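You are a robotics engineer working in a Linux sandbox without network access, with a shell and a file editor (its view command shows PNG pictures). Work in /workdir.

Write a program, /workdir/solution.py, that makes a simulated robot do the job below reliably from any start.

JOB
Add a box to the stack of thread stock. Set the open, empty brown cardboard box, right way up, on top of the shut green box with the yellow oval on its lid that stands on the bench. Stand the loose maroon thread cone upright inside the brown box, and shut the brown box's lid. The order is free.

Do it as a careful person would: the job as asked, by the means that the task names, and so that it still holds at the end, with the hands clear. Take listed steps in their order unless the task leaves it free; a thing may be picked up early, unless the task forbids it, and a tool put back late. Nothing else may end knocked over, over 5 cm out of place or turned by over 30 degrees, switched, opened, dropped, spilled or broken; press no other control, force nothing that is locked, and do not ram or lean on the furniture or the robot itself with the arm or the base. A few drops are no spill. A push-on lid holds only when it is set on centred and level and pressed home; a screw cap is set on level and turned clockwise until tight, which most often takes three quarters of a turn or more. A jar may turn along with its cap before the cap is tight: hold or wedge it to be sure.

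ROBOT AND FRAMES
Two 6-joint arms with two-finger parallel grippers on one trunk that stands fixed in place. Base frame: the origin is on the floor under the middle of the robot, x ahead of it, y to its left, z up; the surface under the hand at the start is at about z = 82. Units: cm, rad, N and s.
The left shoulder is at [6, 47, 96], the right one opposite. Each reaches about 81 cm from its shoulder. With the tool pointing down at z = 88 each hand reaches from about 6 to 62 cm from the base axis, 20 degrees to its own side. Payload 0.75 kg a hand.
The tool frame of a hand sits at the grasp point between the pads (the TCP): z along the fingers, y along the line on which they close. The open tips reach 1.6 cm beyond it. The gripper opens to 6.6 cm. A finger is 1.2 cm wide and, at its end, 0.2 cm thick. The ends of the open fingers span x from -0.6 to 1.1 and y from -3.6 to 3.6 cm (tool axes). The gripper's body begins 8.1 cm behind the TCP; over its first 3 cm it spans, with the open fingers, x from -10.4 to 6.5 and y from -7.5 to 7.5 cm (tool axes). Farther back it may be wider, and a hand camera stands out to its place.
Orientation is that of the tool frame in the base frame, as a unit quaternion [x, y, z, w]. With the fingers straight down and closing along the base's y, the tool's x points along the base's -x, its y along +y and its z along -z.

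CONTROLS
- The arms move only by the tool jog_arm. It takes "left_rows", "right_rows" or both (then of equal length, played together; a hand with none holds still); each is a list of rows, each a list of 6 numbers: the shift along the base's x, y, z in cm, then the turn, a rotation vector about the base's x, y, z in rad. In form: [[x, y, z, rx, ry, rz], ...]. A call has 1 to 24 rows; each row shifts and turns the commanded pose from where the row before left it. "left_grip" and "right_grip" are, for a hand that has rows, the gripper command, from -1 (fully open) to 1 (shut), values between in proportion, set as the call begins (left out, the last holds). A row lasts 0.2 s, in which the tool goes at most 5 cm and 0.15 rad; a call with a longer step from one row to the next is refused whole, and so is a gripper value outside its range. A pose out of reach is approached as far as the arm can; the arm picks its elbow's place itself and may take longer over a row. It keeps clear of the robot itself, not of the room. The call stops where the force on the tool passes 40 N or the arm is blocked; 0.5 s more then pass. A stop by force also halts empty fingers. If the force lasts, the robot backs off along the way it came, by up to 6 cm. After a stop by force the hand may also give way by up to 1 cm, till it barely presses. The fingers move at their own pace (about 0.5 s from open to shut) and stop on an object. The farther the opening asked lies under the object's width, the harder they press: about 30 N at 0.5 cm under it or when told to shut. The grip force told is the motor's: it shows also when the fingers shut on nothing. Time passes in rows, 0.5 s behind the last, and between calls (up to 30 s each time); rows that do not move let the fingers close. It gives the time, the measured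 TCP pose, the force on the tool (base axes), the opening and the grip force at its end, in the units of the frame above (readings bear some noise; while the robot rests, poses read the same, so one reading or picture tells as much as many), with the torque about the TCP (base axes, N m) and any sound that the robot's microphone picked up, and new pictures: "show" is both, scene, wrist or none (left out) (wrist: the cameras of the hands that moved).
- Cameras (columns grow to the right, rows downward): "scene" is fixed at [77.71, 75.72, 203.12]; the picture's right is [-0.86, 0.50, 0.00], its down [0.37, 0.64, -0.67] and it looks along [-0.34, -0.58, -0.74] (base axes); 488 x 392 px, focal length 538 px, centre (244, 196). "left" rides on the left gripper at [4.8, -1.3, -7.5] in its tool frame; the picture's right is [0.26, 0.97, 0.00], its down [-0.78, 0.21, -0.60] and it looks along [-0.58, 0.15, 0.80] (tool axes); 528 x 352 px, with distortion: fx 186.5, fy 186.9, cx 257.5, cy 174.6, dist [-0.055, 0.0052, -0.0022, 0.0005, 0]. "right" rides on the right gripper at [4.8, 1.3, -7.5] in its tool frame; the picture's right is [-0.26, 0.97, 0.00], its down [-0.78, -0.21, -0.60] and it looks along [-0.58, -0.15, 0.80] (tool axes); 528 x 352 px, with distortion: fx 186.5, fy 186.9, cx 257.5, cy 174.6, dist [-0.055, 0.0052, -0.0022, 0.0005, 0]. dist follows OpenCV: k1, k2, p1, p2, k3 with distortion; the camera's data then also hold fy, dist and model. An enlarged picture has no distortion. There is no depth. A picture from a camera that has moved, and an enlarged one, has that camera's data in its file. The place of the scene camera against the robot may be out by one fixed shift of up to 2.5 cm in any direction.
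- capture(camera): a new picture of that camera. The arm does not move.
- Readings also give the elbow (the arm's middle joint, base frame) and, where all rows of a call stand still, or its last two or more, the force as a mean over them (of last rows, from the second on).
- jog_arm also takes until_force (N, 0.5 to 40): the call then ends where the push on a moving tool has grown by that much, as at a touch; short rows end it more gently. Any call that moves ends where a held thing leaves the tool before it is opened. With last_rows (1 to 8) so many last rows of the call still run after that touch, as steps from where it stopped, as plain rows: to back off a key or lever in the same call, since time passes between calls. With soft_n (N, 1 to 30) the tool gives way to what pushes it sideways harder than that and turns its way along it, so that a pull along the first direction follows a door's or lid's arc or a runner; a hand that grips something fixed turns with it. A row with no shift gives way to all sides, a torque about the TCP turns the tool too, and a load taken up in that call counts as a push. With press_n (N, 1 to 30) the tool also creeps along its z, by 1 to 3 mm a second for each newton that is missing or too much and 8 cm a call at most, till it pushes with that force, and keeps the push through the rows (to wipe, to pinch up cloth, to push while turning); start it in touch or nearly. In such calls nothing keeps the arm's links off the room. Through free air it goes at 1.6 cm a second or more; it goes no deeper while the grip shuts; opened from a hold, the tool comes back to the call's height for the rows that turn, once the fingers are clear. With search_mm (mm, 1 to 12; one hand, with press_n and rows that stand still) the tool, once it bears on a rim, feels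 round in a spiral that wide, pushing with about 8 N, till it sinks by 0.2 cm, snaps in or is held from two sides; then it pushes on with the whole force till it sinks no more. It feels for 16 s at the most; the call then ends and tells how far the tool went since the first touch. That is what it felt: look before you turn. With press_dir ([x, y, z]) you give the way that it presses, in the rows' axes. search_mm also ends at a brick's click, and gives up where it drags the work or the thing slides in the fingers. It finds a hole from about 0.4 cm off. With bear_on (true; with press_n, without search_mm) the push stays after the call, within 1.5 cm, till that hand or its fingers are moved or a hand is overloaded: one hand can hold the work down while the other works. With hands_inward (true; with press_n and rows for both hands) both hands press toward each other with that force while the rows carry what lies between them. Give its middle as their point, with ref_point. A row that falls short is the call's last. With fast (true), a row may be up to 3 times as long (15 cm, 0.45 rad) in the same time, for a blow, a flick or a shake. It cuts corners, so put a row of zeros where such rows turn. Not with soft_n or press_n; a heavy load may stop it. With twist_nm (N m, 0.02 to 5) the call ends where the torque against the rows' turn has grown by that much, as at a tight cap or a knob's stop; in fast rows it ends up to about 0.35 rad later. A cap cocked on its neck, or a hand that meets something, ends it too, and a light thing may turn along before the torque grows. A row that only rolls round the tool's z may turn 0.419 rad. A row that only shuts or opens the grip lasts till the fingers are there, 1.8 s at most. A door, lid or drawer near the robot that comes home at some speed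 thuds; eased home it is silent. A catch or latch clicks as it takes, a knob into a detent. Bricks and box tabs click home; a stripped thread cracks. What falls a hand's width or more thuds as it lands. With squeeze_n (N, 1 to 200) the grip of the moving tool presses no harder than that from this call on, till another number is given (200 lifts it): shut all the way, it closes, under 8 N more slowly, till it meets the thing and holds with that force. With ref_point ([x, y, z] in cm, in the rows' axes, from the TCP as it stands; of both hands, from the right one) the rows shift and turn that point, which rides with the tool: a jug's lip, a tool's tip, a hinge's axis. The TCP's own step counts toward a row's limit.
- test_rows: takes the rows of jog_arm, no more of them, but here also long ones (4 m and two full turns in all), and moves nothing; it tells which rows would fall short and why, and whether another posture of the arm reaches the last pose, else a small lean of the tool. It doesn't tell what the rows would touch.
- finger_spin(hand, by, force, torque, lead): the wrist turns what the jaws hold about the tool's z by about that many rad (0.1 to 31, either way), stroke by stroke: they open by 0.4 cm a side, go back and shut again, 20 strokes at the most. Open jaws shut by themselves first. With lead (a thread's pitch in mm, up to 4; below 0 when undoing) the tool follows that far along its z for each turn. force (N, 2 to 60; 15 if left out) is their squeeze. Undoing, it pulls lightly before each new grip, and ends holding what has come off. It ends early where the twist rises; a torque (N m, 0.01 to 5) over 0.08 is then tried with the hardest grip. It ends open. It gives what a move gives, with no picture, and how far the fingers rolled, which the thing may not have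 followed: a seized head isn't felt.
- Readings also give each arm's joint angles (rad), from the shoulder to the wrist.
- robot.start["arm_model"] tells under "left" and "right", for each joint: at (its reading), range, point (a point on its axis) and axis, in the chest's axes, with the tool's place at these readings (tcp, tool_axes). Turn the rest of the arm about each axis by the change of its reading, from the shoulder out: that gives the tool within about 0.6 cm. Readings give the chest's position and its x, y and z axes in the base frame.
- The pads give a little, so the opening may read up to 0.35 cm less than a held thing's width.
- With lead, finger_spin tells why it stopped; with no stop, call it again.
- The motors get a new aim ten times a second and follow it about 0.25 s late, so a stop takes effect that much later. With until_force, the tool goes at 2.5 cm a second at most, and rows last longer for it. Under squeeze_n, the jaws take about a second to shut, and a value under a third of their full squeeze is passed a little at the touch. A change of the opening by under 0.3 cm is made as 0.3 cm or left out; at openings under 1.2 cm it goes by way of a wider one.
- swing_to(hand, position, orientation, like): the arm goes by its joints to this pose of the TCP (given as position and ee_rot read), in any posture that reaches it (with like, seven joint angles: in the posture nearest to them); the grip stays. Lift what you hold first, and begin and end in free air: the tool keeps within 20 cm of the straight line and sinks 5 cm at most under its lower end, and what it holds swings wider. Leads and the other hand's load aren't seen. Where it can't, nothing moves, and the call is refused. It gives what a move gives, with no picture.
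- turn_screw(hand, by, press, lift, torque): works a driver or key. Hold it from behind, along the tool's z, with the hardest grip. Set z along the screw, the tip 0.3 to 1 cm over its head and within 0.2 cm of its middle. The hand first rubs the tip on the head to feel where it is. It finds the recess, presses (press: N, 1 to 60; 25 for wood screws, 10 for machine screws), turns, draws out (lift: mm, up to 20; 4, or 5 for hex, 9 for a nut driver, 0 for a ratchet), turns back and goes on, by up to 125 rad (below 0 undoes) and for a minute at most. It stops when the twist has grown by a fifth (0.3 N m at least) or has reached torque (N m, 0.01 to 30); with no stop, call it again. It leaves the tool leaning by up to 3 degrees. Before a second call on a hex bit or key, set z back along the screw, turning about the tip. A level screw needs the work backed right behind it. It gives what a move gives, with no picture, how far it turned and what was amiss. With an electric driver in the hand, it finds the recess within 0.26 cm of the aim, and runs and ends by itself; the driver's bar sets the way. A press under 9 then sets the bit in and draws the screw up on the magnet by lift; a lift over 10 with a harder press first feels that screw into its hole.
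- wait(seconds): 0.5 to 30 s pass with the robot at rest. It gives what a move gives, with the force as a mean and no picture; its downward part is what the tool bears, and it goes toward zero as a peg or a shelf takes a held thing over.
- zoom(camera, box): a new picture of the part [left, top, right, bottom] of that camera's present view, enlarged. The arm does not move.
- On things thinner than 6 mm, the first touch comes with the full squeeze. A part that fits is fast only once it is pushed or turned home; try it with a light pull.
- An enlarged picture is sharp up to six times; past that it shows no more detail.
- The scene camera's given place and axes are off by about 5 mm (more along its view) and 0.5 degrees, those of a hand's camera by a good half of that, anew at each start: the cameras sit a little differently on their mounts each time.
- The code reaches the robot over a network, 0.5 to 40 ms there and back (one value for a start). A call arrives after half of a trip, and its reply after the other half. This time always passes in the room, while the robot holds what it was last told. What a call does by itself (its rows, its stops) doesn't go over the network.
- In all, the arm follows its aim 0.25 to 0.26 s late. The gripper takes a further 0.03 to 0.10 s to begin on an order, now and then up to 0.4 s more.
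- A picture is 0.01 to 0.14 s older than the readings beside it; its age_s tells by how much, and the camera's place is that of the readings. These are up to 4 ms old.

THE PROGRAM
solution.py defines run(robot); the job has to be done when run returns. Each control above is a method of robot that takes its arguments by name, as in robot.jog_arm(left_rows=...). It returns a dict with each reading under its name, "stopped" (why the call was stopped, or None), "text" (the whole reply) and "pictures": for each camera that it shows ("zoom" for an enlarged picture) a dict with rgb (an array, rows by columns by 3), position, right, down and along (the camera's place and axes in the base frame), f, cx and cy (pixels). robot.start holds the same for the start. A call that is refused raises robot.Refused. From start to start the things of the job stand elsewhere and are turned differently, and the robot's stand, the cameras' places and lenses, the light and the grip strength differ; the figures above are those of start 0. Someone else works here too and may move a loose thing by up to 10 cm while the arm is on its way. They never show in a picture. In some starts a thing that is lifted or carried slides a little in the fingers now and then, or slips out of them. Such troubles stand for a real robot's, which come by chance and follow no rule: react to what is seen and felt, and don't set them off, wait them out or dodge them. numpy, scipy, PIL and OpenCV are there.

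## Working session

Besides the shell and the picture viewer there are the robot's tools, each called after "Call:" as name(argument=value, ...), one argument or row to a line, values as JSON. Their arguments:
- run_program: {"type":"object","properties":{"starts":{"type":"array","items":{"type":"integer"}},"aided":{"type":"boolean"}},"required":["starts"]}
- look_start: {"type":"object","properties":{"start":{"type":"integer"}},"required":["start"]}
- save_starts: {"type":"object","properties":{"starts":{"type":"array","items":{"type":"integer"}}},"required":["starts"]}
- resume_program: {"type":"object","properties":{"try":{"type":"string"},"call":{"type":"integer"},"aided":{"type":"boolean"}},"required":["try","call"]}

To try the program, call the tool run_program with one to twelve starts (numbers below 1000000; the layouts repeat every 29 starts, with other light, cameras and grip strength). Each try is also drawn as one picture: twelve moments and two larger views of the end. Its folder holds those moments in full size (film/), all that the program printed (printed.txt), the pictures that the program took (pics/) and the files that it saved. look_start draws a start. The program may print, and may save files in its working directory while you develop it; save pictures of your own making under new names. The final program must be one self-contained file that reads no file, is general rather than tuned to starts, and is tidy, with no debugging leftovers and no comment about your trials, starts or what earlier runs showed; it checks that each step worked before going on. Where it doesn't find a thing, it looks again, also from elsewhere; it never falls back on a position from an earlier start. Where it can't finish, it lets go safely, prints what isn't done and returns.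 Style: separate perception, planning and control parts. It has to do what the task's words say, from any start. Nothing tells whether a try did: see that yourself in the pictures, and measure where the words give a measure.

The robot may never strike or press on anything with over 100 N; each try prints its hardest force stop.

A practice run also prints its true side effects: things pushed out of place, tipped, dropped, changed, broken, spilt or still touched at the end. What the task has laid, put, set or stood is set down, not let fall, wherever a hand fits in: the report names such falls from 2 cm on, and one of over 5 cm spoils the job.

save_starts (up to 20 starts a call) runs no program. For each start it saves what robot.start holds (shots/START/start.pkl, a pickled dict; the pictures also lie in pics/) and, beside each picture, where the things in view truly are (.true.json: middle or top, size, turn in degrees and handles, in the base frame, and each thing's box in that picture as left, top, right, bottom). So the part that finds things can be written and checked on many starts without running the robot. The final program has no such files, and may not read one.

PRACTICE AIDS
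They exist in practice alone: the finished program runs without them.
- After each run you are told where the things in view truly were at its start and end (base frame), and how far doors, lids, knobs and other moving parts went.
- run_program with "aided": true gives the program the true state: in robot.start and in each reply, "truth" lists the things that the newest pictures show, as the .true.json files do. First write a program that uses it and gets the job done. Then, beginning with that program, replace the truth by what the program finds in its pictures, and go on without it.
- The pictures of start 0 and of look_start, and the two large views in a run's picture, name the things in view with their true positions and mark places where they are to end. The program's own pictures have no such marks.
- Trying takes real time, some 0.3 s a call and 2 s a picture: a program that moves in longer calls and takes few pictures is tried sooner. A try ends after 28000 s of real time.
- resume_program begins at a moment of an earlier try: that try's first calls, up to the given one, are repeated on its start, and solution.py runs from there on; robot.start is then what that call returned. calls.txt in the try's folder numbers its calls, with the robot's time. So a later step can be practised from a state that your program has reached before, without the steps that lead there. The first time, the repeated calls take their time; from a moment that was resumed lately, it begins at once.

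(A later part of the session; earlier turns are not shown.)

```bash
cd /workdir; cat src/b_perception.py
```

```text
# ======================================================================================
# Perception
# ======================================================================================

Fit = namedtuple('Fit', 'pose score seen surprise swing', defaults=[0.0, np.eye(3)])


def sample(image, uv):
    """Bilinear samples of an image at pixel places of any shape."""
    flat = uv.reshape(-1, 2).astype(np.float32)
    count = len(flat)
    flat = np.resize(flat, (-(-count // 1024), 1024, 2))
    values = cv2.remap(image, flat, None, cv2.INTER_LINEAR, borderMode=cv2.BORDER_CONSTANT)
    return values.reshape((-1,) + image.shape[2:])[:count].reshape(uv.shape[:-1] + image.shape[2:])


def circle(count):
    angles = np.linspace(0, 2 * np.pi, count + 1)
    return np.stack([np.cos(angles), np.sin(angles), 0 * angles], 1)


def rectangle(half_x, half_y):
    return np.array([[1, 1, 0], [-1, 1, 0], [-1, -1, 0], [1, -1, 0], [1, 1, 0]]) * [half_x, half_y, 0]


class View:
    """A picture, its camera, and the part of it that the robot does not hide."""

    def __init__(self, picture, correction=Pose([0, 0, 0])):
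        self.rgb = np.asarray(picture['rgb'])
        self.origin = correction(picture['position'])
        self.axes = unit(np.array([picture[key] for key in ('right', 'down', 'along')], float))
        self.axes = self.axes @ correction.R.T
        self.focal = np.array([picture['f'], picture.get('fy', picture['f'])], float)
        self.centre = np.array([picture['cx'], picture['cy']], float) - 0.5
        self.dist = picture.get('dist')
        self.size = np.array(self.rgb.shape[1::-1])
        self.free = np.zeros(self.rgb.shape[:2], np.float32)
        self.free[2:-2, 2:-2] = 1
        log = np.log(cv2.GaussianBlur(self.rgb.astype(np.float32), (0, 0), 0.7) + 12)
        self.light = log.mean(2)
        self.red = log[..., 0] - log[..., 1]
        self.yellow = log[..., 1] - log[..., 2]
        self.fields = {}

    def project(self, points):
        local = (points - self.origin) @ self.axes.T
        depth = np.maximum(local[..., 2], 0.35 * norm(local) + 1e-6)
        x, y = local[..., 0] / depth, local[..., 1] / depth
        if self.dist is not None:
            k1, k2, p1, p2, k3 = self.dist
            r2 = x * x + y * y
            gain = 1 + r2 * (k1 + r2 * (k2 + r2 * k3))
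            x, y = (x * gain + 2 * p1 * x * y + p2 * (r2 + 2 * x * x),
                    y * gain + p1 * (r2 + 2 * y * y) + 2 * p2 * x * y)
        return np.stack([x, y], -1) * self.focal + self.centre

    def scale(self, point):
        """Pixels per cm at a point."""
        return self.focal[0] / np.maximum(norm(point - self.origin), 3.0)

    def typical(self, image):
        return np.median(image[self.free > 0]) if self.free.any() else np.median(image)

    def hide(self, points, margin=4):
        """Leave out the part of the picture that the hull of these points covers."""
        hull = cv2.convexHull(np.round(self.project(points)).astype(np.int32))
        cv2.fillConvexPoly(self.free, hull, 0)
        cv2.polylines(self.free, [hull], True, 0, 2 * margin + 1)

    def hide_box(self, pose, size, behind):
        """Leave out a box that stands between the camera and a place behind it."""
        if norm(pose.p - self.origin) < norm(behind - self.origin):
            self.hide(pose(np.array(list(itertools.product((-1, 1), (-1, 1), (0.05, 1)))) * size), 0)

    def hide_balls(self, centres, radii):
        for centre, uv, radius in zip(centres, self.project(centres), radii):
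            cv2.circle(self.free, (int(uv[0]), int(uv[1])), int(radius * self.scale(centre)), 0, -1)

    def edges(self, blur):
        """Edge direction (as a doubled angle) times a saturating strength, for each pixel."""
        blur = round(2 * max(blur, 0.5)) / 2
        if blur not in self.fields:
            if 'sharp' not in self.fields:
                image = np.dstack([self.light, 3 * self.red, 2 * self.yellow])
                gx, gy = (cv2.Scharr(cv2.GaussianBlur(image, (0, 0), 0.6), -1, dx, 1 - dx) / 32
                          for dx in (1, 0))
                tensor = cv2.GaussianBlur(np.dstack([(gx * gx - gy * gy).sum(2), 2 * (gx * gy).sum(2),
                                                     (gx * gx + gy * gy).sum(2)]), (0, 0), 0.8)
                floor = 5 * self.typical(tensor[..., 2]) + 1e-5
                self.fields['sharp'] = tensor[..., :2] / (tensor[..., 2:] + floor)
            field = self.fields['sharp'] * self.free[..., None]
            self.fields[blur] = cv2.GaussianBlur(field, (0, 0), blur) if blur > 0.5 else field
        return self.fields[blur]


class Shape:
    """Edges of a thing as short strokes, and the flat panels that can hide them."""

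    slack = 0.25    # how far real edges stray from the model's
    doubt = 20      # strokes counted as missed, so that a few lucky ones do not make a fit

    def __init__(self, brown=False):
        self.brown = brown
        self.points, self.tangents, self.panels = np.zeros((0, 3)), np.zeros((0, 3)), []

    def add_curve(self, points):
        self.points = np.vstack([self.points, (points[1:] + points[:-1]) / 2])
        self.tangents = np.vstack([self.tangents, unit(np.diff(points, axis=0))])

    def add_lines(self, corners):
        for a, b in zip(corners[:-1], corners[1:]):
            self.add_curve(np.linspace(a, b, int(np.ceil(norm(np.subtract(b, a)))) + 1))

    def add_panel(self, corner, side_a, side_b):
        sides = np.array([side_a, side_b, unit(np.cross(side_a, side_b))], float)
        self.panels.append((np.array(corner, float), np.linalg.inv(sides)))

    def add_walls(self, half_x, half_y, height):
        ring = rectangle(half_x, half_y)
        for a, b in zip(ring[:-1], ring[1:]):
            self.add_panel(a, b - a, height * UP)

    def add_corners(self, half_x, half_y, bottom, top):
        """The edges of a box, but for those round its top."""
        ring = rectangle(half_x, half_y)
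        self.add_lines(ring + bottom * UP)
        for corner in ring[:-1]:
            self.add_lines([corner + bottom * UP, corner + top * UP])

    def visible(self, points, eye):
        """Which of these points are seen from the eye; both are in the thing's frame."""
        clear = np.ones(len(points), bool)
        for corner, to_panel in self.panels:
            a, b = (points - corner) @ to_panel, (eye - corner) @ to_panel
            crossing = (a[:, 2] * b[2] < 0) & (np.abs(a[:, 2]) > 0.05)
            hit = a + (b - a) * (a[:, 2] / (a[:, 2] - b[2] + 1e-12))[:, None]
            clear &= ~(crossing & (np.abs(hit[:, :2] - 0.5) < 0.5).all(1))
        return clear

    def screens(self, spot, eye):
        """The corners of each panel that has the spot on one side and the eye on the other."""
        return [corner + (rectangle(0.5, 0.5) + [0.5, 0.5, 0]) @ np.linalg.inv(to_panel)
                for corner, to_panel in self.panels if np.prod(([spot, eye] - corner) @ to_panel[:, 2]) < 0]

    def strokes(self, eye):
        keep = self.visible(self.points, eye)
        return self.points[keep], self.tangents[keep]


def brown_shape(lid):
    shape = Shape(brown=True)
    x, y, z = BROWN
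    shape.add_walls(x - WALL / 2, y - WALL / 2, z)
    shape.add_corners(x + 0.05, y + 0.05, 0, z)
    shape.add_corners(x - WALL, y - WALL, WALL, z)
    frame, half = lid_frame(lid), y + 0.15
    corners = frame([[0, -half, 0.15], [LID_LENGTH, -half, 0.15], [LID_LENGTH, half, 0.15], [0, half, 0.15]])
    shape.add_panel(corners[0], corners[1] - corners[0], corners[3] - corners[0])
    if lid < LID_AJAR:
        shape.add_lines(corners[[0, 1, 2, 3, 0]])
        return shape
    shape.add_lines(rectangle(x - 0.1, y - 0.05) + (z + 0.1) * UP)
    clear_of_rim = 0.6 / (LID_LENGTH * np.sin(np.radians(min(lid, 90))))
    ends = corners[[0, 3]] + clear_of_rim * (corners[[1, 2]] - corners[[0, 3]])
    shape.add_lines([ends[0], corners[1], corners[2], ends[1]])
    flap = frame(FLAP * [[1, -1, 0], [1, -1, 1], [1, 1, 1], [1, 1, 0]])
    shape.add_panel(flap[0], flap[1] - flap[0], flap[3] - flap[0])
    if lid > 14:
        shape.add_lines(flap)
    return shape


def green_shape():
    shape = Shape()
    x, y, z = GREEN
    shape.add_walls(x, y, z)
    shape.add_corners(x, y, 0, z)
    shape.add_lines(rectangle(x, y) + z * UP)
    shape.add_panel([-x, -y, z], [2 * x, 0, 0], [0, 2 * y, 0])
    shape.add_curve(circle(48) * [4.05, 8.55, 0] + z * UP)
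    for side in (-x, x):
        shape.add_curve(circle(48)[:, ::-1] * [0, 8.4, 3.7] + [side, 0, 5.8])
    return shape


class ConeShape:
    """The cone's outline and rims, which depend on where it is seen from."""

    slack = 0.08
    doubt = 10
    brown = False

    def strokes(self, eye):
        shape = Shape()
        ring = circle(20) @ about('z', heading(eye)).T
        far = np.hypot(eye[0], eye[1])
        (z0, r0), (z1, r1), (z2, r2), (z3, r3), (z4, r4) = CONE_PROFILE
        slope = (r1 - r2) / (z2 - z1)
        limb = np.degrees(np.arccos(np.clip((r1 - slope * (eye[2] - z1)) / max(far, 1e-6), -1, 1)))
        for angle in (limb, -limb):
            out = about('z', heading(eye) + angle)[:, 0]
            shape.add_curve(np.linspace(r1 * out + z1 * UP, r2 * out + z2 * UP, 13))
        near = int(np.clip(limb / 18, 2, 8))
        near_arc = np.vstack([ring[-near - 1:-1], ring[:near + 1]])
        far_arc = ring[near + 1:-near - 1]
        shape.add_curve(near_arc * r0 + z0 * UP)
        shape.add_curve(near_arc * r1 + z1 * UP)
        shape.add_curve(far_arc * r2 + z2 * UP)
        shape.add_curve(near_arc[::2] * r3 + z3 * UP)
        shape.add_curve(ring * (r4 - 0.1) + z4 * UP)
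        return shape.points, shape.tangents


def cone_hull():
    return np.vstack([circle(12) * radius + z * UP for z, radius in CONE_PROFILE])


def hide_fingers(view, tool, opening):
    for side in (-1, 1):
        cuts = np.array([[[x, side * (opening / 2 + y), z] for x in (x0, x1) for y in (0, y1)]
                         for z, x0, x1, y1 in FINGER])
        for pair in zip(cuts[:-1], cuts[1:]):
            view.hide(tool(np.vstack(pair)), 7)


def stroke_pixels(view, points, tangents):
    """Where strokes lie in the picture, and their normals there."""
    uv = view.project(points)
    along = unit(view.project(points + 0.1 * tangents) - uv)
    return uv, along[..., ::-1] * [-1, 1]


def edge_response(field, uv, normals):
    value = sample(field, uv)
    nx, ny = normals[..., 0], normals[..., 1]
    return value[..., 0] * (nx * nx - ny * ny) + value[..., 1] * 2 * nx * ny


def mount_error(view, tool, opening):
    """By how much a hand's camera sees things shifted, in the tool frame, as the fingertips tell."""
    shape = Shape()
    for side, (a, b) in itertools.product((-1, 1), FINGERTIP):
        shape.add_curve((np.linspace(a, b, 7) + [0, opening / 2, 0]) * [1, side, 1])
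    shifts = np.array(list(itertools.product(np.arange(-1, 1.01, 0.07), repeat=3)))
    uv, normals = stroke_pixels(view, tool(shape.points + shifts[:, None]), shape.tangents @ tool.R.T)
    scores = edge_response(view.edges(0), uv, normals).mean(1) - 0.03 * norm(shifts) ** 2
    if scores.max() < 0.55:
        return np.zeros(3)
    return np.average(shifts, 0, np.exp((scores - scores.max()) / 0.01))


def grid(centre, radius, step):
    ticks = np.arange(-radius, radius + step / 2, step)
    return centre + np.stack(np.meshgrid(ticks, ticks, [0.0], indexing='ij'), -1)[:, :, 0]


def best_peaks(scores, count, width=3):
    peaks = np.argwhere(scores == maximum_filter(scores, width, mode='nearest'))
    return peaks[np.argsort(-scores[tuple(peaks.T)])[:count]]


def grid_search(view, shape, guess, radius, turns, count):
    """The most promising poses that the guess can be slid and turned to on its level."""
    step = max(radius / 20, 2.5 * shape.slack, 0.4)
    centre = guess.p
    places = grid(centre, radius, step)[:, :, None]
    rotations = [about('z', turn) @ guess.R for turn in turns]
    field = view.edges(0.6 * step * view.scale(centre))
    scores = []
    for R in rotations:
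        points, tangents = shape.strokes((view.origin - centre) @ R)
        uv, normals = stroke_pixels(view, places + points[::2] @ R.T, tangents[::2] @ R.T)
        scores.append(edge_response(field, uv, normals).sum(-1) / np.sqrt(uv.shape[-2]))
    return [Pose(places[i, j, 0], rotations[k]) for k, i, j in best_peaks(np.array(scores), count)]


class Belief:
    """Where a thing is expected, and by how much it may seem off: in place, height and bearing,
    and by a swing about a pivot, as when the hand that bears the camera or the thing is skewed."""

    def __init__(self, pose, place, bearing, height=0.05, swing=0.5, pivot=None):
        self.pose, self.place, self.bearing = pose, place, bearing
        lever = np.zeros(3) if pivot is None else pose.p - pivot
        self.swings = np.hstack([np.cross(np.eye(3), lever), np.eye(3)])
        self.swing = np.radians(swing)
        own = np.r_[place, place, height, np.radians([0.2, 0.2, bearing])]
        self.arguments = height, swing, pivot
        self.stiffness = np.linalg.inv(np.diag(own ** 2) + self.swing ** 2 * self.swings.T @ self.swings)

    def moved(self, pose, place=None, bearing=None):
        return Belief(pose, place or self.place, bearing or self.bearing, *self.arguments)

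    def offset(self, pose):
        return np.r_[pose.p - self.pose.p, to_rotvec(pose.R @ self.pose.R.T)]

    def surprise(self, pose):
        return float(self.offset(pose) @ self.stiffness @ self.offset(pose))

    def swing_shown(self, pose):
        """The likeliest swing, given that the thing appears in this pose."""
        return from_rotvec(self.swing ** 2 * self.swings @ self.stiffness @ self.offset(pose))


def merit(fit):
    return fit.score - 0.004 * fit.surprise


def refine(view, shape, pose, belief):
    """Pull a pose onto the picture's edges, as far as the belief lets it go."""
    field = view.edges(0)
    for reach in np.geomspace(5 * shape.slack, 0.8 * shape.slack, 14):
        points, tangents = shape.strokes(pose.inverse()(view.origin))
        points = pose(points)
        uv, normals = stroke_pixels(view, points, tangents @ pose.R.T)
        scale = view.scale(points)
        width = np.maximum(reach * scale, 1.2)
        steps = np.linspace(-2.5, 2.5, 41)
        offsets = steps * width[:, None]
        profile = edge_response(field, uv[:, None] + offsets[..., None] * normals[:, None], normals[:, None])
        weight = np.maximum(profile, 0) ** 3 * np.exp(-0.5 * steps ** 2)
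        pull = (weight * offsets).sum(1) / (weight.sum(1) + 1e-9)
        trust = weight.max(1) / (weight.max(1) + 0.1) / ((1 + 2 * shape.slack * scale) ** 2 + 0.1 * width ** 2)
        moves = [np.broadcast_to(axis, points.shape) for axis in np.eye(3)]
        moves += [np.cross(axis, points - pose.p) for axis in np.eye(3)]
        slope = np.stack([((view.project(points + 0.01 * move) - uv) * normals).sum(1) / 0.01
                          for move in moves], 1)
        step = np.linalg.solve(slope.T * trust @ slope + belief.stiffness,
                               slope.T @ (trust * pull) - belief.stiffness @ belief.offset(pose))
        pose = Pose(pose.p + step[:3], from_rotvec(step[3:]) @ pose.R)
    return judge(view, shape, pose)._replace(surprise=belief.surprise(pose), swing=belief.swing_shown(pose))


def judge(view, shape, pose):
    """How well the edges in view bear a pose out, and how many cm of edge are in view."""
    points, tangents = shape.strokes(pose.inverse()(view.origin))
    points = pose(points)
    uv, normals = stroke_pixels(view, points, tangents @ pose.R.T)
    free = sample(view.free, uv) > 0.9
    offsets = np.linspace(-1, 1, 7) * np.maximum(shape.slack * view.scale(points), 1.0)[:, None]
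    profile = edge_response(view.edges(0), uv[:, None] + offsets[..., None] * normals[:, None],
                            normals[:, None])
    return Fit(pose, float(profile.max(1)[free].sum() / (free.sum() + shape.doubt)), int(free.sum()))


def maroon_contrast(view, places, R):
    """How much more maroon than its surroundings a cone's body would be, at each place."""
    maroon = np.minimum(view.red - view.yellow, 2 * view.red + 0.1)
    maroon = np.maximum(maroon - view.typical(maroon), 0)
    layers = np.dstack([maroon * view.free, view.free])
    axis = places[..., None, :] + np.linspace(1.5, 6, 7)[:, None] * R[:, 2]
    across = unit(np.cross(R[:, 2], view.origin - axis))
    front = np.cross(across, R[:, 2])

    def mean(offsets, forward):
        total = sum(sample(layers, view.project(axis + offset * across + forward * front)).mean(-2)
                    for offset in offsets) / len(offsets)
        return total[..., 0] / np.maximum(total[..., 1], 0.5)

    return mean((-1.2, -0.6, 0.0, 0.6, 1.2), 1.3) - mean((-3.8, -3.0, 3.0, 3.8), 0.0)


def looks_green(view, pose):
    """Whether most of a brown box's outline would be filled with green."""
    ticks = np.linspace(-0.8, 0.8, 5)
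    uv = view.project(pose(np.array(list(itertools.product(ticks, ticks, (0.2, 0.5, 0.8)))) * BROWN))
    red = sample(view.red, uv)[sample(view.free, uv) > 0.9]
    return len(red) > 20 and np.percentile(red, 35) < view.typical(view.red) - 0.13


def locate(view, shape, belief, radius=0.0, turn=0, count=6):
    """The best fit of a shape. With a radius the thing may lie anywhere within it and within
    that turn; without, it keeps to the belief."""
    seeds = [belief.pose] + grid_search(view, shape, belief.pose, radius or 1.5 + 2 * belief.place,
                                        np.arange(-(turn or 6), (turn or 6) + 1, 6), count)
    fits = [refine(view, shape, seed, belief.moved(seed, 4, 10) if radius else belief) for seed in seeds]
    return max((fit._replace(score=0.0) if shape.brown and looks_green(view, fit.pose) else fit
                for fit in fits), key=merit)


def lid_angle(view, pose, expected):
    """The brown box's lid angle: the expected one, unless clearly more edges bear out another.
    A shut box has no edge that an open one lacks, so it is only taken for shut if it should be."""
    def support(angle):
        fit = judge(view, brown_shape(angle), pose)
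        return fit.score * (fit.seen + Shape.doubt) - 0.4 * fit.seen - min(abs(angle - expected), 10)
    return float(max([expected, *np.arange(LID_AJAR, 181, 2)], key=support))


def locate_cone(view, belief, radius, turns=(0,)):
    """The best fit of the cone, by outline and colour, near a standing or lying guess."""
    places = grid(belief.pose.p, radius, 0.6)
    rotations = [about('z', turn) @ belief.pose.R for turn in turns]
    contrast = np.array([maroon_contrast(view, places, R) for R in rotations])
    best = Fit(belief.pose, 0.0, 0)
    for k, i, j in best_peaks(contrast, 2 + len(turns) // 4, (3, 7, 7)):
        if contrast[k, i, j] < 0.08:
            break
        seed = belief.moved(Pose(places[i, j], rotations[k]))
        fit = locate(view, ConeShape(), seed, 2.4, 12 if len(turns) > 1 else 0, 4)
        colour = min(maroon_contrast(view, fit.pose.p, fit.pose.R) / 0.2, 1.0)
        if fit.score * colour > best.score:
            best = fit._replace(score=float(fit.score * colour))
    return best
```

```bash
cd /workdir; cat src/c_planning.py
```

```text
# ======================================================================================
# Planning
# ======================================================================================

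Block = namedtuple('Block', 'pose half')
Transfer = namedtuple('Transfer', 'grasp goal')
Loading = namedtuple('Loading', 'place lean')

# Places on the green box, ever nearer to the left arm, where the brown box may stand to be filled.
LOADING_PLACES = ((0.0, -2.3), (0.0, -4.5), (0.0, -6.5), (-1.3, -7.5))
PINCH_HEIGHTS = (7.3, 8.3)
PINCH_OPENING = 4.2
CONE_RELEASE_OPENING = 4.5
CARRY_GAP = 4.5
ENTRY_RISE = 11.5
PLUMB_RISE = 3.0


def tool_rotation(azimuth, lean):
    """Fingers that lean from straight down toward an azimuth, the camera on the low side."""
    return about('z', azimuth) @ about('y', 180 - lean)


def blend(a, b, share):
    return Pose(a.p + share * (b.p - a.p), from_rotvec(share * to_rotvec(b.R @ a.R.T)) @ a.R)


def steps_between(a, b, length, radians):
    return int(np.ceil(max(norm(b.p - a.p) / length, norm(to_rotvec(b.R @ a.R.T)) / radians, 1e-3)))


def hand_balls(side, opening):
    """The hand as balls in the tool frame: rows of x, y, z and radius."""
    cuts = np.vstack([np.linspace(a, b, 3, endpoint=False) for a, b in zip(FINGER[:-1], FINGER[1:])])
    balls = [(x, sign * (opening / 2 + y - 0.2), z, 0.2) for sign in (-1, 1)
             for z, x0, x1, y in cuts for x in (x0 + 0.2, x1 - 0.2)]
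    balls += [(x, y, -9.35, 1.5) for y in np.linspace(-6.3, 6.3, 7) for x in (-0.6, 1.3)]
    balls += [(x, y, z, 2.0) for y in (-0.8, 0.8) for x, z in ((-7.5, -13.5), (-9.5, -12.6))]
    camera_y = -1.3 if side == 'left' else 1.3
    balls += [(5.4, camera_y, -8.3, 1.4), (3.5, camera_y, -9.0, 0.6), (-0.7, 0, -12.5, 3.0),
              (-5, 0, -13.5, 1.5), (0, 0, -16.5, 3.5), (0, 0, -20, 3.8)]
    return np.array(balls)


def cone_balls(hold):
    return np.array([[*hold([0, 0, z]), radius] for z, radius in ((1.6, 2.5), (4.5, 2.1), (7.0, 1.8))])


def brown_blocks(box, lid):
    """The walls of the brown box, and last its lid and the lid's flap."""
    x, y, z = BROWN - [WALL / 2, WALL / 2, 0]
    blocks = [Block(box @ Pose([sign * x, 0, z / 2]), [WALL / 2, BROWN[1], z / 2]) for sign in (-1, 1)]
    blocks += [Block(box @ Pose([0, sign * y, z / 2]), [BROWN[0], WALL / 2, z / 2]) for sign in (-1, 1)]
    flap = box @ lid_frame(lid)
    return blocks + [Block(flap @ Pose([LID_LENGTH / 2, 0, 0]), [6.1, 10.1, 0.2]),
                     Block(flap @ Pose([LID_LENGTH - 0.4, 0, -0.8]), [0.3, 9.8, 0.8])]


def solid_block(pose, size):
    return Block(pose @ Pose([0, 0, size[2] / 2]), size * [1, 1, 0.5])


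BENCH = Block(Pose([0, 0, BENCH_Z - 5]), [200, 200, 5])


def gap(centres, radii, blocks):
    """The least distance between some balls and some blocks."""
    least = np.inf
    for pose, half in blocks:
        out = np.abs((centres - pose.p) @ pose.R) - half
        least = min(least, (norm(np.maximum(out, 0)) + np.minimum(out.max(1), 0) - radii).min())
    return least


class Reach:
    """What one arm can reach, and the room that it takes up."""

    EASY, LIMIT, UTMOST = 52.0, 57.0, 58.2      # from shoulder to wrist

    def __init__(self, side, start):
        model = start['arm_model'][side]
        chest = Pose(start['chest position'], np.array(start['chest axes'], float).T)
        self.side = side
        self.shoulder, elbow, wrist = chest(model['point'])[[1, 3, 5]]
        self.upper, self.fore = norm(elbow - self.shoulder), norm(wrist - elbow)
        self.hand = norm(chest(model['tcp']) - wrist)

    def wrist(self, tool):
        return tool.p - self.hand * tool.R[:, 2]

    def stretch(self, tool):
        return norm(self.wrist(tool) - self.shoulder)

    def outward(self, point):
        return unit((point - self.shoulder) * [1, 1, 0])

    def elbow(self, wrist):
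        line = wrist - self.shoulder
        length = np.clip(norm(line), 5.0, self.upper + self.fore - 0.1)
        rise = np.arcsin(unit(line)[2]) + np.arccos(
            (self.upper ** 2 + length ** 2 - self.fore ** 2) / (2 * self.upper * length))
        return self.shoulder + self.upper * (np.cos(rise) * self.outward(wrist) + np.sin(rise) * UP)

    def strain(self, tool):
        """0 for an easy pose; over 1 where the arm is stretched or a joint is near its end."""
        wrist = self.wrist(tool)
        forearm = unit(wrist - self.elbow(wrist))
        out = self.outward(wrist)
        level = np.array([-out[1], out[0], 0.0])
        bend_axis = unit(np.cross(forearm, tool.R[:, 2]))
        bend, twist, roll = np.arccos(np.clip(
            [forearm @ tool.R[:, 2], level @ bend_axis, bend_axis @ tool.R[:, 1]], -1, 1))
        stretch = norm(wrist - self.shoulder)
        return max(0.0, (stretch - self.EASY) / (self.LIMIT - self.EASY), (26 - stretch) / 6,
                   (bend - 1.95) / 0.2, (0.5 - bend) / 0.25, (twist - 1.5) / 0.5, (roll - 2.5) / 0.35,
                   (0.3 - out[0]) / 0.5)

    def drawn_in(self, tool, limit=LIMIT):
        """The pose, shifted level toward the shoulder as far as the reach demands."""
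        line = self.wrist(tool) - self.shoulder
        excess = np.hypot(line[0], line[1]) - np.sqrt(max(limit ** 2 - line[2] ** 2, 100.0))
        return tool.shifted(-max(excess, 0.0) * self.outward(self.wrist(tool)))

    def leaned_out(self, tool, limit=LIMIT):
        """The pose, turned about its grasp point as far as the reach demands."""
        axis = unit(np.cross(tool.R[:, 2], tool.p - self.shoulder))
        for angle in np.radians(np.arange(0, 41)):
            pose = Pose(tool.p, from_rotvec(angle * axis) @ tool.R)
            if self.stretch(pose) <= limit:
                break
        return pose

    def balls(self, tool, carried):
        """Centres and radii of the given balls on the tool, and of the arm."""
        wrist = self.wrist(tool)
        elbow = self.elbow(wrist)
        arm = np.vstack([np.linspace(wrist, elbow, 11)[1:], np.linspace(elbow, self.shoulder, 7)])
        return np.vstack([tool(carried[:, :3]), arm]), np.r_[carried[:, 3], np.full(len(arm), 3.2)]

    def clearance(self, tools, carried, blocks):
        centres, radii = zip(*(self.balls(tool, carried) for tool in tools))
        return gap(np.vstack(centres), np.concatenate(radii), blocks)

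    def blocks(self, tool):
        """The hand, with room for a load, and the forearm, as obstacles for the other arm."""
        wrist = self.wrist(tool)
        forearm = wrist - self.elbow(wrist)
        return [Block(tool @ Pose([-2, 0, -14.5]), [9, 7.5, 7]), Block(tool @ Pose([0, 0, -2]), [3, 5.5, 5.5]),
                Block(Pose(wrist - forearm / 2, turn_between(UP, unit(forearm))), [4, 4, self.fore / 2 + 4])]

    def facing_out(self, azimuth, distance, z, lean=0.0):
        spot = self.shoulder * [1, 1, 0] + about('z', azimuth) @ [distance, 0, z]
        return Pose(spot, tool_rotation(azimuth, lean))


def route(reach, start, goal, carried, blocks, detours=()):
    """Waypoints to the goal: straight, over the top or by a detour, whichever keeps clearest."""
    def lifted(pose, z):
        return reach.drawn_in(pose.raised(max(z - pose.p[2], 0)), reach.LIMIT - 1)

    def cost(waypoints):
        total = len(waypoints)
        for a, b in zip([start] + waypoints, waypoints):
            count = steps_between(a, b, 2.0, 0.12)
            for share in np.arange(1, count + 1) / count:
                tool = reach.drawn_in(blend(a, b, share), reach.UTMOST)
                room = reach.clearance([tool], carried, blocks)
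                total += 0.3 + max(4 - room, 0) ** 3 + 20 * max(reach.strain(tool) - 1, 0)
        return total

    home = reach.facing_out(heading(goal.p - reach.shoulder), 26, BENCH_Z + 31, 15)
    options = [[goal]] + [list(detour) + [goal] for detour in detours]
    for z in BENCH_Z + np.array([19, 27, 33, 39]):
        options += [[lifted(start, z), goal], [lifted(goal, z), goal],
                    [lifted(start, z), lifted(goal, z), goal],
                    [lifted(start, z), home, lifted(goal, z), goal]]
    return min(options, key=cost)


def viewing_poses(reach, spot, azimuths):
    """Poses high over the bench from which the hand's camera takes in the place round a spot."""
    poses = []
    for azimuth in azimuths:
        place = spot * [1, 1, 0] + about('z', azimuth) @ [-13, 0, BENCH_Z + 30]
        poses.append(reach.drawn_in(Pose(place, tool_rotation(azimuth, 18)), reach.EASY + 2))
    return [pose for pose in poses if reach.strain(pose) < 1]


def pinch_viewpoint(reach, pinch, blocks):
    """A pose above and behind a pinch from which the whole box is seen."""
    azimuth = heading(np.cross(pinch.R[:, 1], UP))
    place = pinch.p + about('z', azimuth) @ [-9, 0, 13]
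    balls = hand_balls(reach.side, FULL_OPEN)
    for _ in range(8):
        pose = reach.drawn_in(Pose(place, tool_rotation(azimuth, 28)), reach.LIMIT - 1)
        if reach.clearance([pose], balls, blocks) > 3.5:
            break
        place = place + 1.5 * UP
    return pose


def pinch_standoff(reach, pinch):
    """A pose just short of a pinch, with the camera still clear of the box's rim."""
    slant = pinch.R[:, 2] * [1, 1, 0]
    return reach.drawn_in(pinch.raised(6.5).shifted(-unit(slant) * max(16 * norm(slant) - 6.5, 0)), reach.UTMOST)


def parking_pose(reach, eye, sights):
    """A resting pose in which the arm hides least of the given points from the eye."""
    outward = 1 if reach.side == 'left' else -1
    lines = np.vstack([np.linspace(point, eye, 40) for point in sights])

    def merit(tool):
        centres, radii = reach.balls(tool, hand_balls(reach.side, FULL_OPEN))
        return min((norm(centres[:, None] - lines) - radii[:, None]).min(), 6.0)

    return max((reach.facing_out(outward * azimuth, distance, BENCH_Z + 30)
                for azimuth in (0, 15, 30) for distance in (24, 19)), key=merit)


def stack_pose(green, place=(0.0, 0.0)):
    """Where the brown box goes: in line with the green box, its hinge toward the left arm."""
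    yaw = 270 + wrap(green.yaw - 270, 180)
    return standing(*green.p[:2], green.p[2] + GREEN[2], yaw) @ Pose([*place, 0])


def wall_grasps(side, lid):
    """Pinches on the brown box's walls that clear its lid, each with its drawback."""
    options = []
    for lean, z in itertools.product(range(-10, 61, 5), PINCH_HEIGHTS):
        shallow = 0.6 * (z - PINCH_HEIGHTS[0])
        for end, x in itertools.product((-1, 1), (-2.7, -2.0, -1.3, -0.6, 0.8)):
            spot = [x, end * (BROWN[1] - WALL / 2), z]
            options.append((Pose(spot, tool_rotation(180, lean)), shallow + 0.12 * abs(x + 0.7)))
        for azimuth, y in itertools.product((-90, 90), (-3, 0, 3)):
            spot = [BROWN[0] - WALL / 2, y, z]
            options.append((Pose(spot, tool_rotation(azimuth, lean)), shallow + 0.1 * abs(y)))
    balls = hand_balls(side, PINCH_OPENING)
    blocks = brown_blocks(Pose([0, 0, 0]), lid)
    grasps = []
    for grasp, drawback in options:
        centres = grasp(balls[:, :3])
        lid_room, wall_room = (gap(centres, balls[:, 3], part) for part in (blocks[4:], blocks[:4]))
        if lid_room > 1.5 and wall_room > 0.35:
            grasps.append((grasp, drawback + 0.2 * max(3.5 - lid_room, 0) + 0.5 * max(1.5 - wall_room, 0)))
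    return grasps


def plan_transfer(reach, box, lid, green, goal):
    """How to pinch the brown box and where to take it: to the goal on the green box or, if no single
    grasp reaches both places, first to a handier place on the bench."""
    grasps = wall_grasps(reach.side, lid)
    drawbacks = np.array([drawback for _, drawback in grasps])
    balls = hand_balls(reach.side, PINCH_OPENING)
    blocks = [solid_block(green, GREEN)]

    def costs(pose):
        values = []
        for grasp, _ in grasps:
            tool = pose @ grasp
            strain = max(reach.strain(tool), reach.strain(tool.raised(CARRY_GAP - 1)))
            room = reach.clearance([tool], balls, blocks) if strain < 1.5 else 0.0
            values.append(strain ** 2 + 30 * max(strain - 1, 0) + 3 * max(2 - room, 0) ** 2)
        return np.array(values)

    here, there = costs(box) + drawbacks, costs(goal)
    best = np.argmin(here + there)
    plans = [((here + there)[best], Transfer(grasps[best][0], goal))]
    if plans[0][0] > 2.5:
        for x, y, yaw in itertools.product((0, 4), (-24, -29), range(160, 281, 20)):
            rest = standing(green.p[0] + x, green.p[1] + y, BENCH_Z, yaw)
            between = costs(rest)
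            best = np.argmin(here + between)
            total = 2.0 + (here + between)[best] + (between + drawbacks + there).min()
            plans.append((total, Transfer(grasps[best][0], rest)))
    return min(plans, key=lambda plan: plan[0])[1]


def carry_waypoints(reach, start, end):
    """Tool poses that lift a load, draw it toward the arm if it goes high, and take it over the end."""
    over = end.raised(max(start.p[2] + 2.5 - end.p[2], CARRY_GAP))
    top = start.raised(over.p[2] - start.p[2])
    if top.p[2] - start.p[2] > 8:
        top = reach.drawn_in(top.raised(2).shifted(-3 * reach.outward(top.p)), reach.LIMIT - 3)
    return [start.raised(2.5), reach.drawn_in(top), over]


def cone_hold(lean, height=GRIP_HEIGHT):
    """The cone in the tool frame when the fingertips, with this lean, meet its axis at this height.
    As the cone tapers, only the tips touch it."""
    R = tool_rotation(0, lean)
    return Pose(height * UP - R @ TIP, R).inverse()


def room_inside(reach, tool, balls, blocks):
    """The room that the hand has in the brown box. The face of the lid may be leaned on a little,
    as the hinge gives way."""
    centres = tool(balls[:, :3])
    hard, soft = gap(centres, balls[:, 3], blocks[:4] + blocks[5:]), gap(centres, balls[:, 3], blocks[4:5])
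    return min(hard, 0.8 + 0.6 * soft) - 1.5 * max(reach.strain(tool) - 0.9, 0) + 2 * min(hard - 0.3, 0)


def roomiest(reach, tool, balls, blocks, turn, rises=(0,)):
    """The pose with most room, also when raised, of those nudged by about a cm on the level and
    by about so many degrees."""
    def nudged(v):
        return Pose(tool.p + np.r_[v[:2], 0], from_rotvec(np.radians(turn) * v[2:]) @ tool.R)

    def cost(v):
        poses = [nudged(v).raised(rise) for rise in rises]
        room = min(room_inside(reach, pose, balls, blocks) for pose in poses)
        return -min(room, 2.5) + 10 * max(reach.strain(poses[-1]) - 1, 0) + 0.15 * v @ v + 0.3 * (v @ v) ** 2

    v = np.zeros(5)
    for size in (0.7, 0.3):
        simplex = v + np.vstack([np.zeros(5), size * np.eye(5)])
        v = minimize(cost, v, method='Nelder-Mead', options={'initial_simplex': simplex, 'maxfev': 200}).x
    return nudged(v)


def loaded_hand(side, hold):
    return np.vstack([hand_balls(side, CONE_RELEASE_OPENING), cone_balls(hold)])


def best_spot(reach, box, lid, hold):
    """The tool pose with most room in which the held cone stands in the box, and that room."""
    balls, blocks = loaded_hand(reach.side, hold), brown_blocks(box, lid)
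    tools = [box @ standing(x, y, WALL, turn) @ hold.inverse()
             for x, y, turn in itertools.product((0.5, 1.2, 1.9, 2.6), (-3, -1.5, 0), range(10, 71, 10))]
    rooms = [room_inside(reach, tool, balls, blocks) if reach.strain(tool) < 1.6 else -9 for tool in tools]
    return tools[np.argmax(rooms)], max(rooms)


def plan_loading(reach, green, doubt):
    """Where the box is to stand on the green box while it is filled, and how to lean the hand that
    holds the cone. A place near the middle is best, as long as it leaves the hand room, even if
    the green box is so much farther off than it seems."""
    def merit(loading):
        box = stack_pose(green, loading.place).shifted(doubt * reach.outward(green.p))
        room = best_spot(reach, box, LID_OPEN, cone_hold(loading.lean))[1]
        return min(room, 0.9) - 0.05 * norm(loading.place) + 0.15 * loading.place[0]

    return max(map(Loading._make, itertools.product(LOADING_PLACES, range(10, 36, 5))), key=merit)


def entry_path(reach, box, lid, hold):
    """Tool poses from above the box down to where the held cone stands in it; None if out of reach.
    The last stretch is plumb, so that the opened fingers can go back along it past the cone."""
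    balls, blocks = loaded_hand(reach.side, hold), brown_blocks(box, lid)
    bottom = roomiest(reach, best_spot(reach, box, lid, hold)[0], balls, blocks, 2.5, (0, PLUMB_RISE))
    poses = [bottom, bottom.raised(PLUMB_RISE)]
    for _ in range(5):
        poses.append(roomiest(reach, poses[-1].raised((ENTRY_RISE - PLUMB_RISE) / 5), balls, blocks, 4.0))
    fits = all(reach.stretch(pose) < Reach.UTMOST and room_inside(reach, pose, balls, blocks) > -1 for pose in poses)
    return poses[::-1] if fits else None


def doorstep(reach, box, above):
    """A pose just outside the box's near end, from which the hand comes in past the lid."""
    x, _, z = box.inverse()(above.p)
    return reach.leaned_out(Pose(box([x + 1, -BROWN[1] - 7, z + 1]), above.R))


def around_lid(box, start, goal):
    """Detours that lead round the near end of the open lid."""
    corners = [[(-15, -21, 20)], [(-15, -21, 20), (-3, -21, 20)], [(-7, -21, 20)], [(-5, -20, 24), (-15, -19, 22)]]
    return [[Pose(box(corner), blend(start, goal, (k + 1) / (len(way) + 1)).R) for k, corner in enumerate(way)]
            for way in corners]


def awkwardness(reach, tools, balls, blocks):
    """The cost of passing through some poses: for straining the arm and for coming close to things."""
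    strain = max(reach.strain(tool) for tool in tools)
    room = reach.clearance(tools, balls, blocks)
    return strain ** 2 + 30 * max(strain - 1, 0) + max(3 - room, 0) ** 2 + 30 * max(0.8 - room, 0)


def plan_standing(reach, start, hold, spot, blocks):
    """The tool pose that stands the held cone on a spot, when coming from the start; and its cost."""
    balls = hand_balls(reach.side, FULL_OPEN)

    def cost(tool):
        way = [blend(start.raised(8), tool.raised(8), share) for share in (0.25, 0.5, 0.75, 1)]
        return (awkwardness(reach, way + [tool, tool.backed(7)], balls, blocks)
                + 0.3 * norm(to_rotvec(tool.R @ start.R.T)))

    tool = min((standing(*spot, yaw) @ hold.inverse() for yaw in range(0, 360, 15)), key=cost)
    return tool, cost(tool)


def plan_cone_grasp(reach, cone, loading, spot, blocks):
    """A tool pose on the cone: if it stands, as the loading asks; if it lies, such that it can be
    stood up on the spot."""
    balls = hand_balls(reach.side, FULL_OPEN)
    if cone.tilt < 45:
        foot, ahead = cone(GRIP_HEIGHT * UP) - GRIP_HEIGHT * UP, heading(cone.p - reach.shoulder)
        options = [(standing(*foot, ahead + turn) @ cone_hold(loading.lean + change).inverse(),
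                    abs(turn) / 100 + drawback)
                   for change, drawback in ((0, 0), (7, 3), (-7, 6)) for turn in range(-90, 91, 10)]
    else:
        cone = lying(*middle(cone)[:2], middle(cone)[2] - 1.9, heading(cone.R[:, 2]))
        grasps = [cone_hold(lean, 3.8).inverse().shifted([0.3, 0, 0]) @ Pose([0, 0, 0], about('z', roll))
                  for lean in range(30, 101, 10) for roll in (0, 180)]
        options = [(cone @ grasp, plan_standing(reach, cone @ grasp, grasp.inverse(), spot, blocks)[1])
                   for grasp in grasps]
        balls = balls[balls[:, 2] < -2.5]

    def cost(option):
        tool, drawback = option
        return drawback + awkwardness(reach, [tool, tool.backed(3), tool.backed(7), tool.raised(5)], balls, blocks)

    return min(options, key=cost)[0]


def lookouts(reach, box, lid, spot, blocks):
    """Poses from which a hand's camera looks into the brown box, each with the share that it
    sees of a cone standing on the spot."""
    shape, balls = brown_shape(lid), hand_balls(reach.side, FULL_OPEN)
    cone = box.inverse()(spot) + np.linspace(0.5, CONE_HEIGHT, 12)[:, None, None] * UP + 2 * circle(6)
    ahead = heading(spot - reach.shoulder)
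    options = []
    for turn, lean, gaze, distance in itertools.product(range(-60, 61, 15), range(0, 41, 8), (4, 16), (19, 23, 27)):
        R = tool_rotation(ahead + turn, lean)
        eye = spot + 5 * UP - distance * R @ about('y', -gaze)[:, 2]
        tool = Pose(eye - R @ CAMERA, R)
        if reach.strain(tool) < 1 and reach.clearance([tool], balls, blocks) > 2.5:
            share = shape.visible(cone.reshape(-1, 3), box.inverse()(eye)).mean()
            options.append((share - 0.01 * distance + 0.004 * (lean + gaze), tool))
    return options


def plan_push(reach, box, goal, wall, blocks):
    """The tool poses in which the open fingertips stand off, touch, and have pushed to its goal,
    a wall of the brown box that is given by its outward normal; and their cost."""
    balls = hand_balls(reach.side, FULL_OPEN)

    def poses(lean):
        R = tool_rotation(heading(-wall), lean)
        touch = Pose(wall * BROWN + 4.5 * UP - R @ TIP, R)
        return box @ touch.shifted(6 * wall + 3 * UP), box @ touch, goal @ touch

    def cost(lean):
        return awkwardness(reach, poses(lean), balls, blocks) + abs(lean - 50) / 40

    lean = min(range(35, 76, 5), key=cost)
    return poses(lean), cost(lean)


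def backstop_pose(box):
    """Open fingertips against the box's front wall, which keep it from tipping under the lid."""
    R = box.R @ tool_rotation(180, 60)
    return Pose(box([BROWN[0] + 0.1, -2, 7.0]) - 1.6 * R[:, 2], R)


def plan_lid_sweep(reach, box, lid):
    """Poses of the shut fingers whose tips push the lid over from behind, down to the rim.
    The tips slide toward the hinge on the way, so that their drag holds the box down."""
    body = hand_balls(reach.side, 0.0)
    body = body[body[:, 2] < -2]
    angles = np.r_[np.arange(lid + 22, 14, -9.0), 12.0]

    def poses(y, turn, last_lean):
        tools = []
        for angle in angles:
            R = box.R @ tool_rotation(turn, np.interp(angle, [30, 100], [last_lean, 62]))
            tip = (box @ lid_frame(angle))([np.interp(angle, [20, 50, 115], [9.5, 8.3, 9.8]), y, 0.5])
            tools.append(Pose(tip - 1.6 * R[:, 2], R))
        return tools

    def cost(option):
        tools = poses(*option)
        strain = max(reach.strain(tool) for tool in tools)
        room = min(reach.clearance([tool], body, brown_blocks(box, min(angle, lid)))
                   for tool, angle in zip(tools[::3], angles[::3]))
        y, turn, last_lean = option
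        return (strain ** 2 + 30 * max(strain - 1, 0) + max(1.2 - room, 0) * 5
                + abs(y) / 10 + abs(turn) / 60 + abs(last_lean - 40) / 40)

    return poses(*min(itertools.product((-1, -3), (0, 15, 30), (40, 47, 54, 60)), key=cost))
```

```bash
cd /workdir; cat dev/trace.py; cat dev/x_dropcone.py; ls runs/028_start64; cat runs/028_start64/printed.txt | tail -20; wc runs/028_start64/trace.txt
```

```text
# ---- dev tracing
import pickle as _pk, time as _tm, traceback as _tb
_run=run
def run(robot):
    np.set_printoptions(precision=1,suppress=True,linewidth=200)
    F=open('trace.txt','w'); REC=[]; S={'n':0,'truth':{},'clock':0,'calls':0,'tilt':0}
    def log(*a): print('%3d'%(S['calls']),*a,file=F,flush=True)
    def note(T):
        for t in T or []:
            if t['name']=='old empty box': S['truth']['B']=t; S['tilt']=max(S['tilt'],t['tilt'])
            if t['name']=='Tajuleem box of red thread': S['truth']['G']=t
            if t['name']=='thread cone' and max(t['size'])<9: S['truth']['C']=t
            if t['name']=='lid' and 'B' in S['truth'] and abs(norm(np.subtract(t['pivot'],S['truth']['B']['centre']))-7.8)<.25: S['truth']['L']=t
    def tr(k):
        t=S['truth'].get(k)
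        return '' if t is None else '%s*%s y%.0f t%s'%(k,np.array(t['centre']),t['yaw'],t['tilt'])
    def rel():
        T=S['truth']; o=''
        if 'B' in T and 'G' in T:
            B,G=(standing(*T[k]['centre'],T[k]['yaw']) for k in 'BG'); G=standing(*G.p,270+wrap(G.yaw-270,180))
            o+='B/G%s y%.0f t%d'%(G.inverse()(B.p)-[0,0,10.9],wrap(B.yaw-G.yaw),T['B']['tilt'])
            if 'C' in T: o+=' C/B%s t%d'%(B.inverse()(T['C']['centre']),T['C']['tilt'])
            if 'L' in T: o+=' L%.0f'%T['L']['now']
        return o
    class Proxy:
        start=robot.start; Refused=robot.Refused
        def __getattr__(s,name):
            f=getattr(robot,name)
            def g(**k):
                before=rel()
                r=f(**k); S['calls']+=1; S['clock']=r.get('clock',S['clock']); note(r.get('truth'))
                if r.get('pictures'): S['pic']=list(r['pictures'].values())[0]
                if name=='jog_arm':
                    h='left' if 'left_rows' in k else 'right'
                    print(S['calls'],'%.0fs'%S['clock'],h,len(k[h+'_rows']),np.array(r[h+'_position']),np.array(r[h+'_force']),r[h+'_width'],'s%.1f/%.1f'%(S['arm'].reach.stretch(S['arm'].command)+0*S['arm'].bias[0],norm(np.array(r[h+'_position'])-S['arm'].reach.hand*Rotation.from_quat(r[h+'_ee_rot']).as_matrix()[:,2]-S['arm'].reach.shoulder)),r['stopped'] or '',rel(),file=J,flush=True)
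                    if h+'_grip' in k: log('  grip',h,'%.2f'%k[h+'_grip'],'->',r[h+'_width'],*(('|',before,'=>',rel()) if before!=rel() else ()))
                    if r['stopped']: log('  STOPPED',r['stopped'])
                    snd=[l for l in r['text'].splitlines() if 'heard' in l.lower()]
                    if snd: log('  SOUND',snd)
                return r
            return g
    J=open('jogs.txt','w'); note(robot.start.get('truth'))
    def record(view,shape,fit,kind,guess,extra=''):
        S['kind']=kind
        im=np.clip(view.rgb*1.3,0,255).astype(np.uint8); m=view.free==0; im[m]=im[m]//2+np.array([0,0,50],np.uint8)
        P,T=shape.strokes(fit.pose.inverse()(view.origin))
        for a,b in zip(view.project(fit.pose(P-.2*T)),view.project(fit.pose(P+.2*T))):
            if np.abs(a).max()<2000: cv2.line(im,tuple((a*16).astype(int)),tuple((b*16).astype(int)),(0,255,255),1,cv2.LINE_AA,4)
        S['n']+=1
        cv2.putText(im,'%d %s %.2f'%(S['n'],kind,fit.score),(4,16),0,.55,(255,255,0),2)
        cv2.imwrite('fit%02d.jpg'%S['n'],im[...,::-1])
        REC.append(dict(n=S['n'],kind=kind,phase=S.get('phase'),pic=S['pic'],origin=view.origin,axes=view.axes,free=view.free>0,guess=(guess.p,guess.R),fit=(fit.pose.p,fit.pose.R,fit.score),truth=dict(S['truth'])))
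        mid={'B':4.85,'G':5.7,'C':4.35}[kind]; t=S['truth'].get(kind)
        err='' if t is None else 'err%s y%.0f t*%s'%(fit.pose([0,0,mid])-t['centre'],0 if kind=='C' else wrap(fit.pose.yaw-t['yaw'],180 if kind=='G' else 360),t['tilt'])
        log('  fit%02d'%S['n'],kind,'scene' if view.dist is None else 'wrist','%.2f/%d s%.0f'%(fit.score,fit.seen,fit.surprise),'t%.1f'%fit.pose.tilt,'d%s'%(fit.pose.p-guess.p),err or (fit.pose.p,round(fit.pose.yaw)),extra)
    G=globals()
    otrack=Eyes.track; osweep=Eyes.sweep; oloc=G['locate']
    def loc(view,shape,belief,radius=0.0,*a,**k):
        fit=oloc(view,shape,belief,radius,*a,**k)
        if not radius: S['near']=fit
        return fit
    G['locate']=loc
    def track(self,view,shape,belief,*a,**k):
        S['in']=1; S['far']=None; fit=otrack(self,view,shape,belief,*a,**k); S['in']=0; n,f=S['near'],S['far']
        record(view,shape,fit or n,'B' if shape.brown else 'G',belief.pose,('REJECTED ' if fit is None else '')+('FAR near%.2f'%n.score if fit is not None and fit is f else 'far%.2f@%.0f'%(merit(f),norm(f.pose.p-n.pose.p)) if f and norm(f.pose.p-n.pose.p)>1.5 else '')); return fit
    Eyes.track=track
    def sweep(view,shape,belief,*a,**k):
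        S['far']=fit=osweep(view,shape,belief,*a,**k)
        if not S.get('in'): record(view,shape,fit,'B' if shape.brown else 'G',belief.pose,'sweep')
        return fit
    Eyes.sweep=staticmethod(sweep)
    ouns=Eyes.unskew
    def uns(arm,fit):
        p=ouns(arm,fit); k=S['kind']; t=S['truth'].get(k)
        if t: log('      ->',arm.side,'err',p([0,0,{'B':4.85,'G':5.7}[k]])-t['centre'],'y%.0f'%wrap(p.yaw-t['yaw'],180),'skew',np.degrees(to_rotvec(arm.skew)))
        return p
    Eyes.unskew=staticmethod(uns)
    ocone=G['locate_cone']
    def lc(view,belief,*a,**k):
        fit=ocone(view,belief,*a,**k); record(view,ConeShape(),fit,'C',belief.pose); return fit
    G['locate_cone']=lc
    ojog=Arm.jog
    def jog(self,*a,**k):
        S['arm']=self; return ojog(self,*a,**k)
    Arm.jog=jog
    ocreep=Arm.creep
    def creep(self,w,*a,**k):
        b=self.bias.copy(); S['drift']=0; S['b0']=b
        try: return ocreep(self,w,*a,**k)
        finally:
            if S['drift']>1.5: log('  creep drift %.1f'%S['drift'],self.bias[:3]-b[:3])
    Arm.creep=creep
    olearn=Arm.learn
    def learn(self,*a):
        olearn(self,*a); S['drift']=max(S.get('drift',0),norm((self.bias-S.get('b0',self.bias))[:3]))
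    Arm.learn=learn
    oins=G['entry_path']
    def ins(reach,box,lid,hold):
        r=oins(reach,box,lid,hold)
        if r:
            q=box.inverse()@r[-1]@hold; b=loaded_hand('left',hold); bl=brown_blocks(box,lid)
            log('  plan spot',q.p[:2],'turn %.0f lean %.0f'%(q.yaw,np.degrees(np.arccos(-r[-1].R[2,2]))),'room',np.array([room_inside(reach,p,b,bl) for p in r]))
        return r
    G['entry_path']=ins
    opl=G['plan_loading']
    def pl(*a):
        r=opl(*a); log('  loading',tuple(r)); return r
    G['plan_loading']=pl
    def wrapm(cls,name,after=None):
        o=getattr(cls,name)
        def m(self,*a,**k):
            if not after: log(name,rel(),'maxtilt %d'%S['tilt']); S['tilt']=0; S['phase']=name
            try: r=o(self,*a,**k)
            except Setback as e:
                if not getattr(e,'logged',0): log('SETBACK',e); e.logged=1
                raise
            if after: log(' ',name,after(self,r,a))
            return r
        m.__name__=name; setattr(cls,name,m)
    for n in [n for n in vars(Job) if n.split('_')[0] in('survey','take','put','shut','recover','right','stand','nudge','give','turn','open','square','let','lower','align') or n=='look_inside']: wrapm(Job,n)
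    wrapm(Job,'refresh',lambda s,r,a:'lid %.0f off %s yaw %.0f'%(s.lid,s.green.inverse()(s.box.p),wrap(s.box.yaw-s.green.yaw,180)))
    wrapm(Job,'check_cone',lambda s,r,a:'tip %s W%.2f lean %.0f'%(s.cone_hold.inverse()(TIP),s.left.opening,np.degrees(np.arccos(-s.cone_hold.R[2,2]))))
    wrapm(Arm,'set_down',lambda s,r,a:'%s at %.1f stretch %.1f lean %.0f'%(True,s.tool.p[2]-a[0].p[2],s.reach.stretch(s.tool),np.degrees(np.arccos(-s.tool.R[2,2]))))
    t0=_tm.process_time()
    try: _run(Proxy())
    except Exception: log(_tb.format_exc()); raise
    finally:
        log('END',rel(),'maxtilt %d cpu %.0f'%(S['tilt'],_tm.process_time()-t0)); _pk.dump(REC,open('rec.pkl','wb'))
# dev fault test: let the cone fall once, tilted, from some height
_oa=Job.hold_cone_aside; _st={'n':0}
def _aside(self):
    _oa(self)
    if not _st['n']:
        _st['n']=1; arm=self.left
        rng=np.random.default_rng(int(abs(self.green.p[0]*1000+self.box.p[1]*777)))
        p=arm.aim.raised(5).shifted([rng.uniform(-5,3),rng.uniform(-10,0),0])
        a=rng.uniform(0,360); R=from_rotvec(0.45*np.array([np.cos(np.radians(a)),np.sin(np.radians(a)),0]))
        arm.follow([arm.reach.drawn_in(p.turned(R,p.p))],Arm.CARRY,1)
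        arm.link.jog(left_rows=[[0.0]*6]*3,left_grip=-1.0); arm.link.jog(left_rows=[[0.0]*6],left_grip=1.0)
        raise Setback('test drop')
Job.hold_cone_aside=_aside
calls.txt
film
film.png
fit01.jpg
fit02.jpg
fit03.jpg
fit04.jpg
fit05.jpg
fit06.jpg
fit07.jpg
fit08.jpg
fit09.jpg
fit10.jpg
fit11.jpg
fit12.jpg
fit13.jpg
fit14.jpg
fit15.jpg
fit16.jpg
fit17.jpg
fit18.jpg
fit19.jpg
fit20.jpg
fit21.jpg
fit22.jpg
fit23.jpg
fit24.jpg
fit25.jpg
fit26.jpg
fit27.jpg
fit28.jpg
fit29.jpg
fit30.jpg
fit31.jpg
fit32.jpg
fit33.jpg
fit34.jpg
fit35.jpg
fit36.jpg
fit37.jpg
fit38.jpg
fit39.jpg
fit40.jpg
fit41.jpg
fit42.jpg
fit43.jpg
fit44.jpg
fit45.jpg
fit46.jpg
fit47.jpg
fit48.jpg
fit49.jpg
fit50.jpg
fit51.jpg
fit52.jpg
fit53.jpg
fit54.jpg
fit55.jpg
fit56.jpg
fit57.jpg
fit58.jpg
fit59.jpg
fit60.jpg
fit61.jpg
fit62.jpg
fit63.jpg
fit64.jpg
fit65.jpg
fit66.jpg
fit67.jpg
fit68.jpg
fit69.jpg
fit70.jpg
fit71.jpg
fit72.jpg
fit73.jpg
fit74.jpg
fit75.jpg
fit76.jpg
jogs.txt
pics
printed.txt
rec.pkl
solution.py
trace.txt
Setback: test drop
Setback: the cone is no longer where it was
Setback: the cone is no longer where it was
Setback: the cone is no longer where it was
Setback: the cone is no longer where it was
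Not done: the brown box is not squarely on the green box; the cone does not stand in the brown box; the lid is not shut.
 127 1910 9626 runs/028_start64/trace.txt
```

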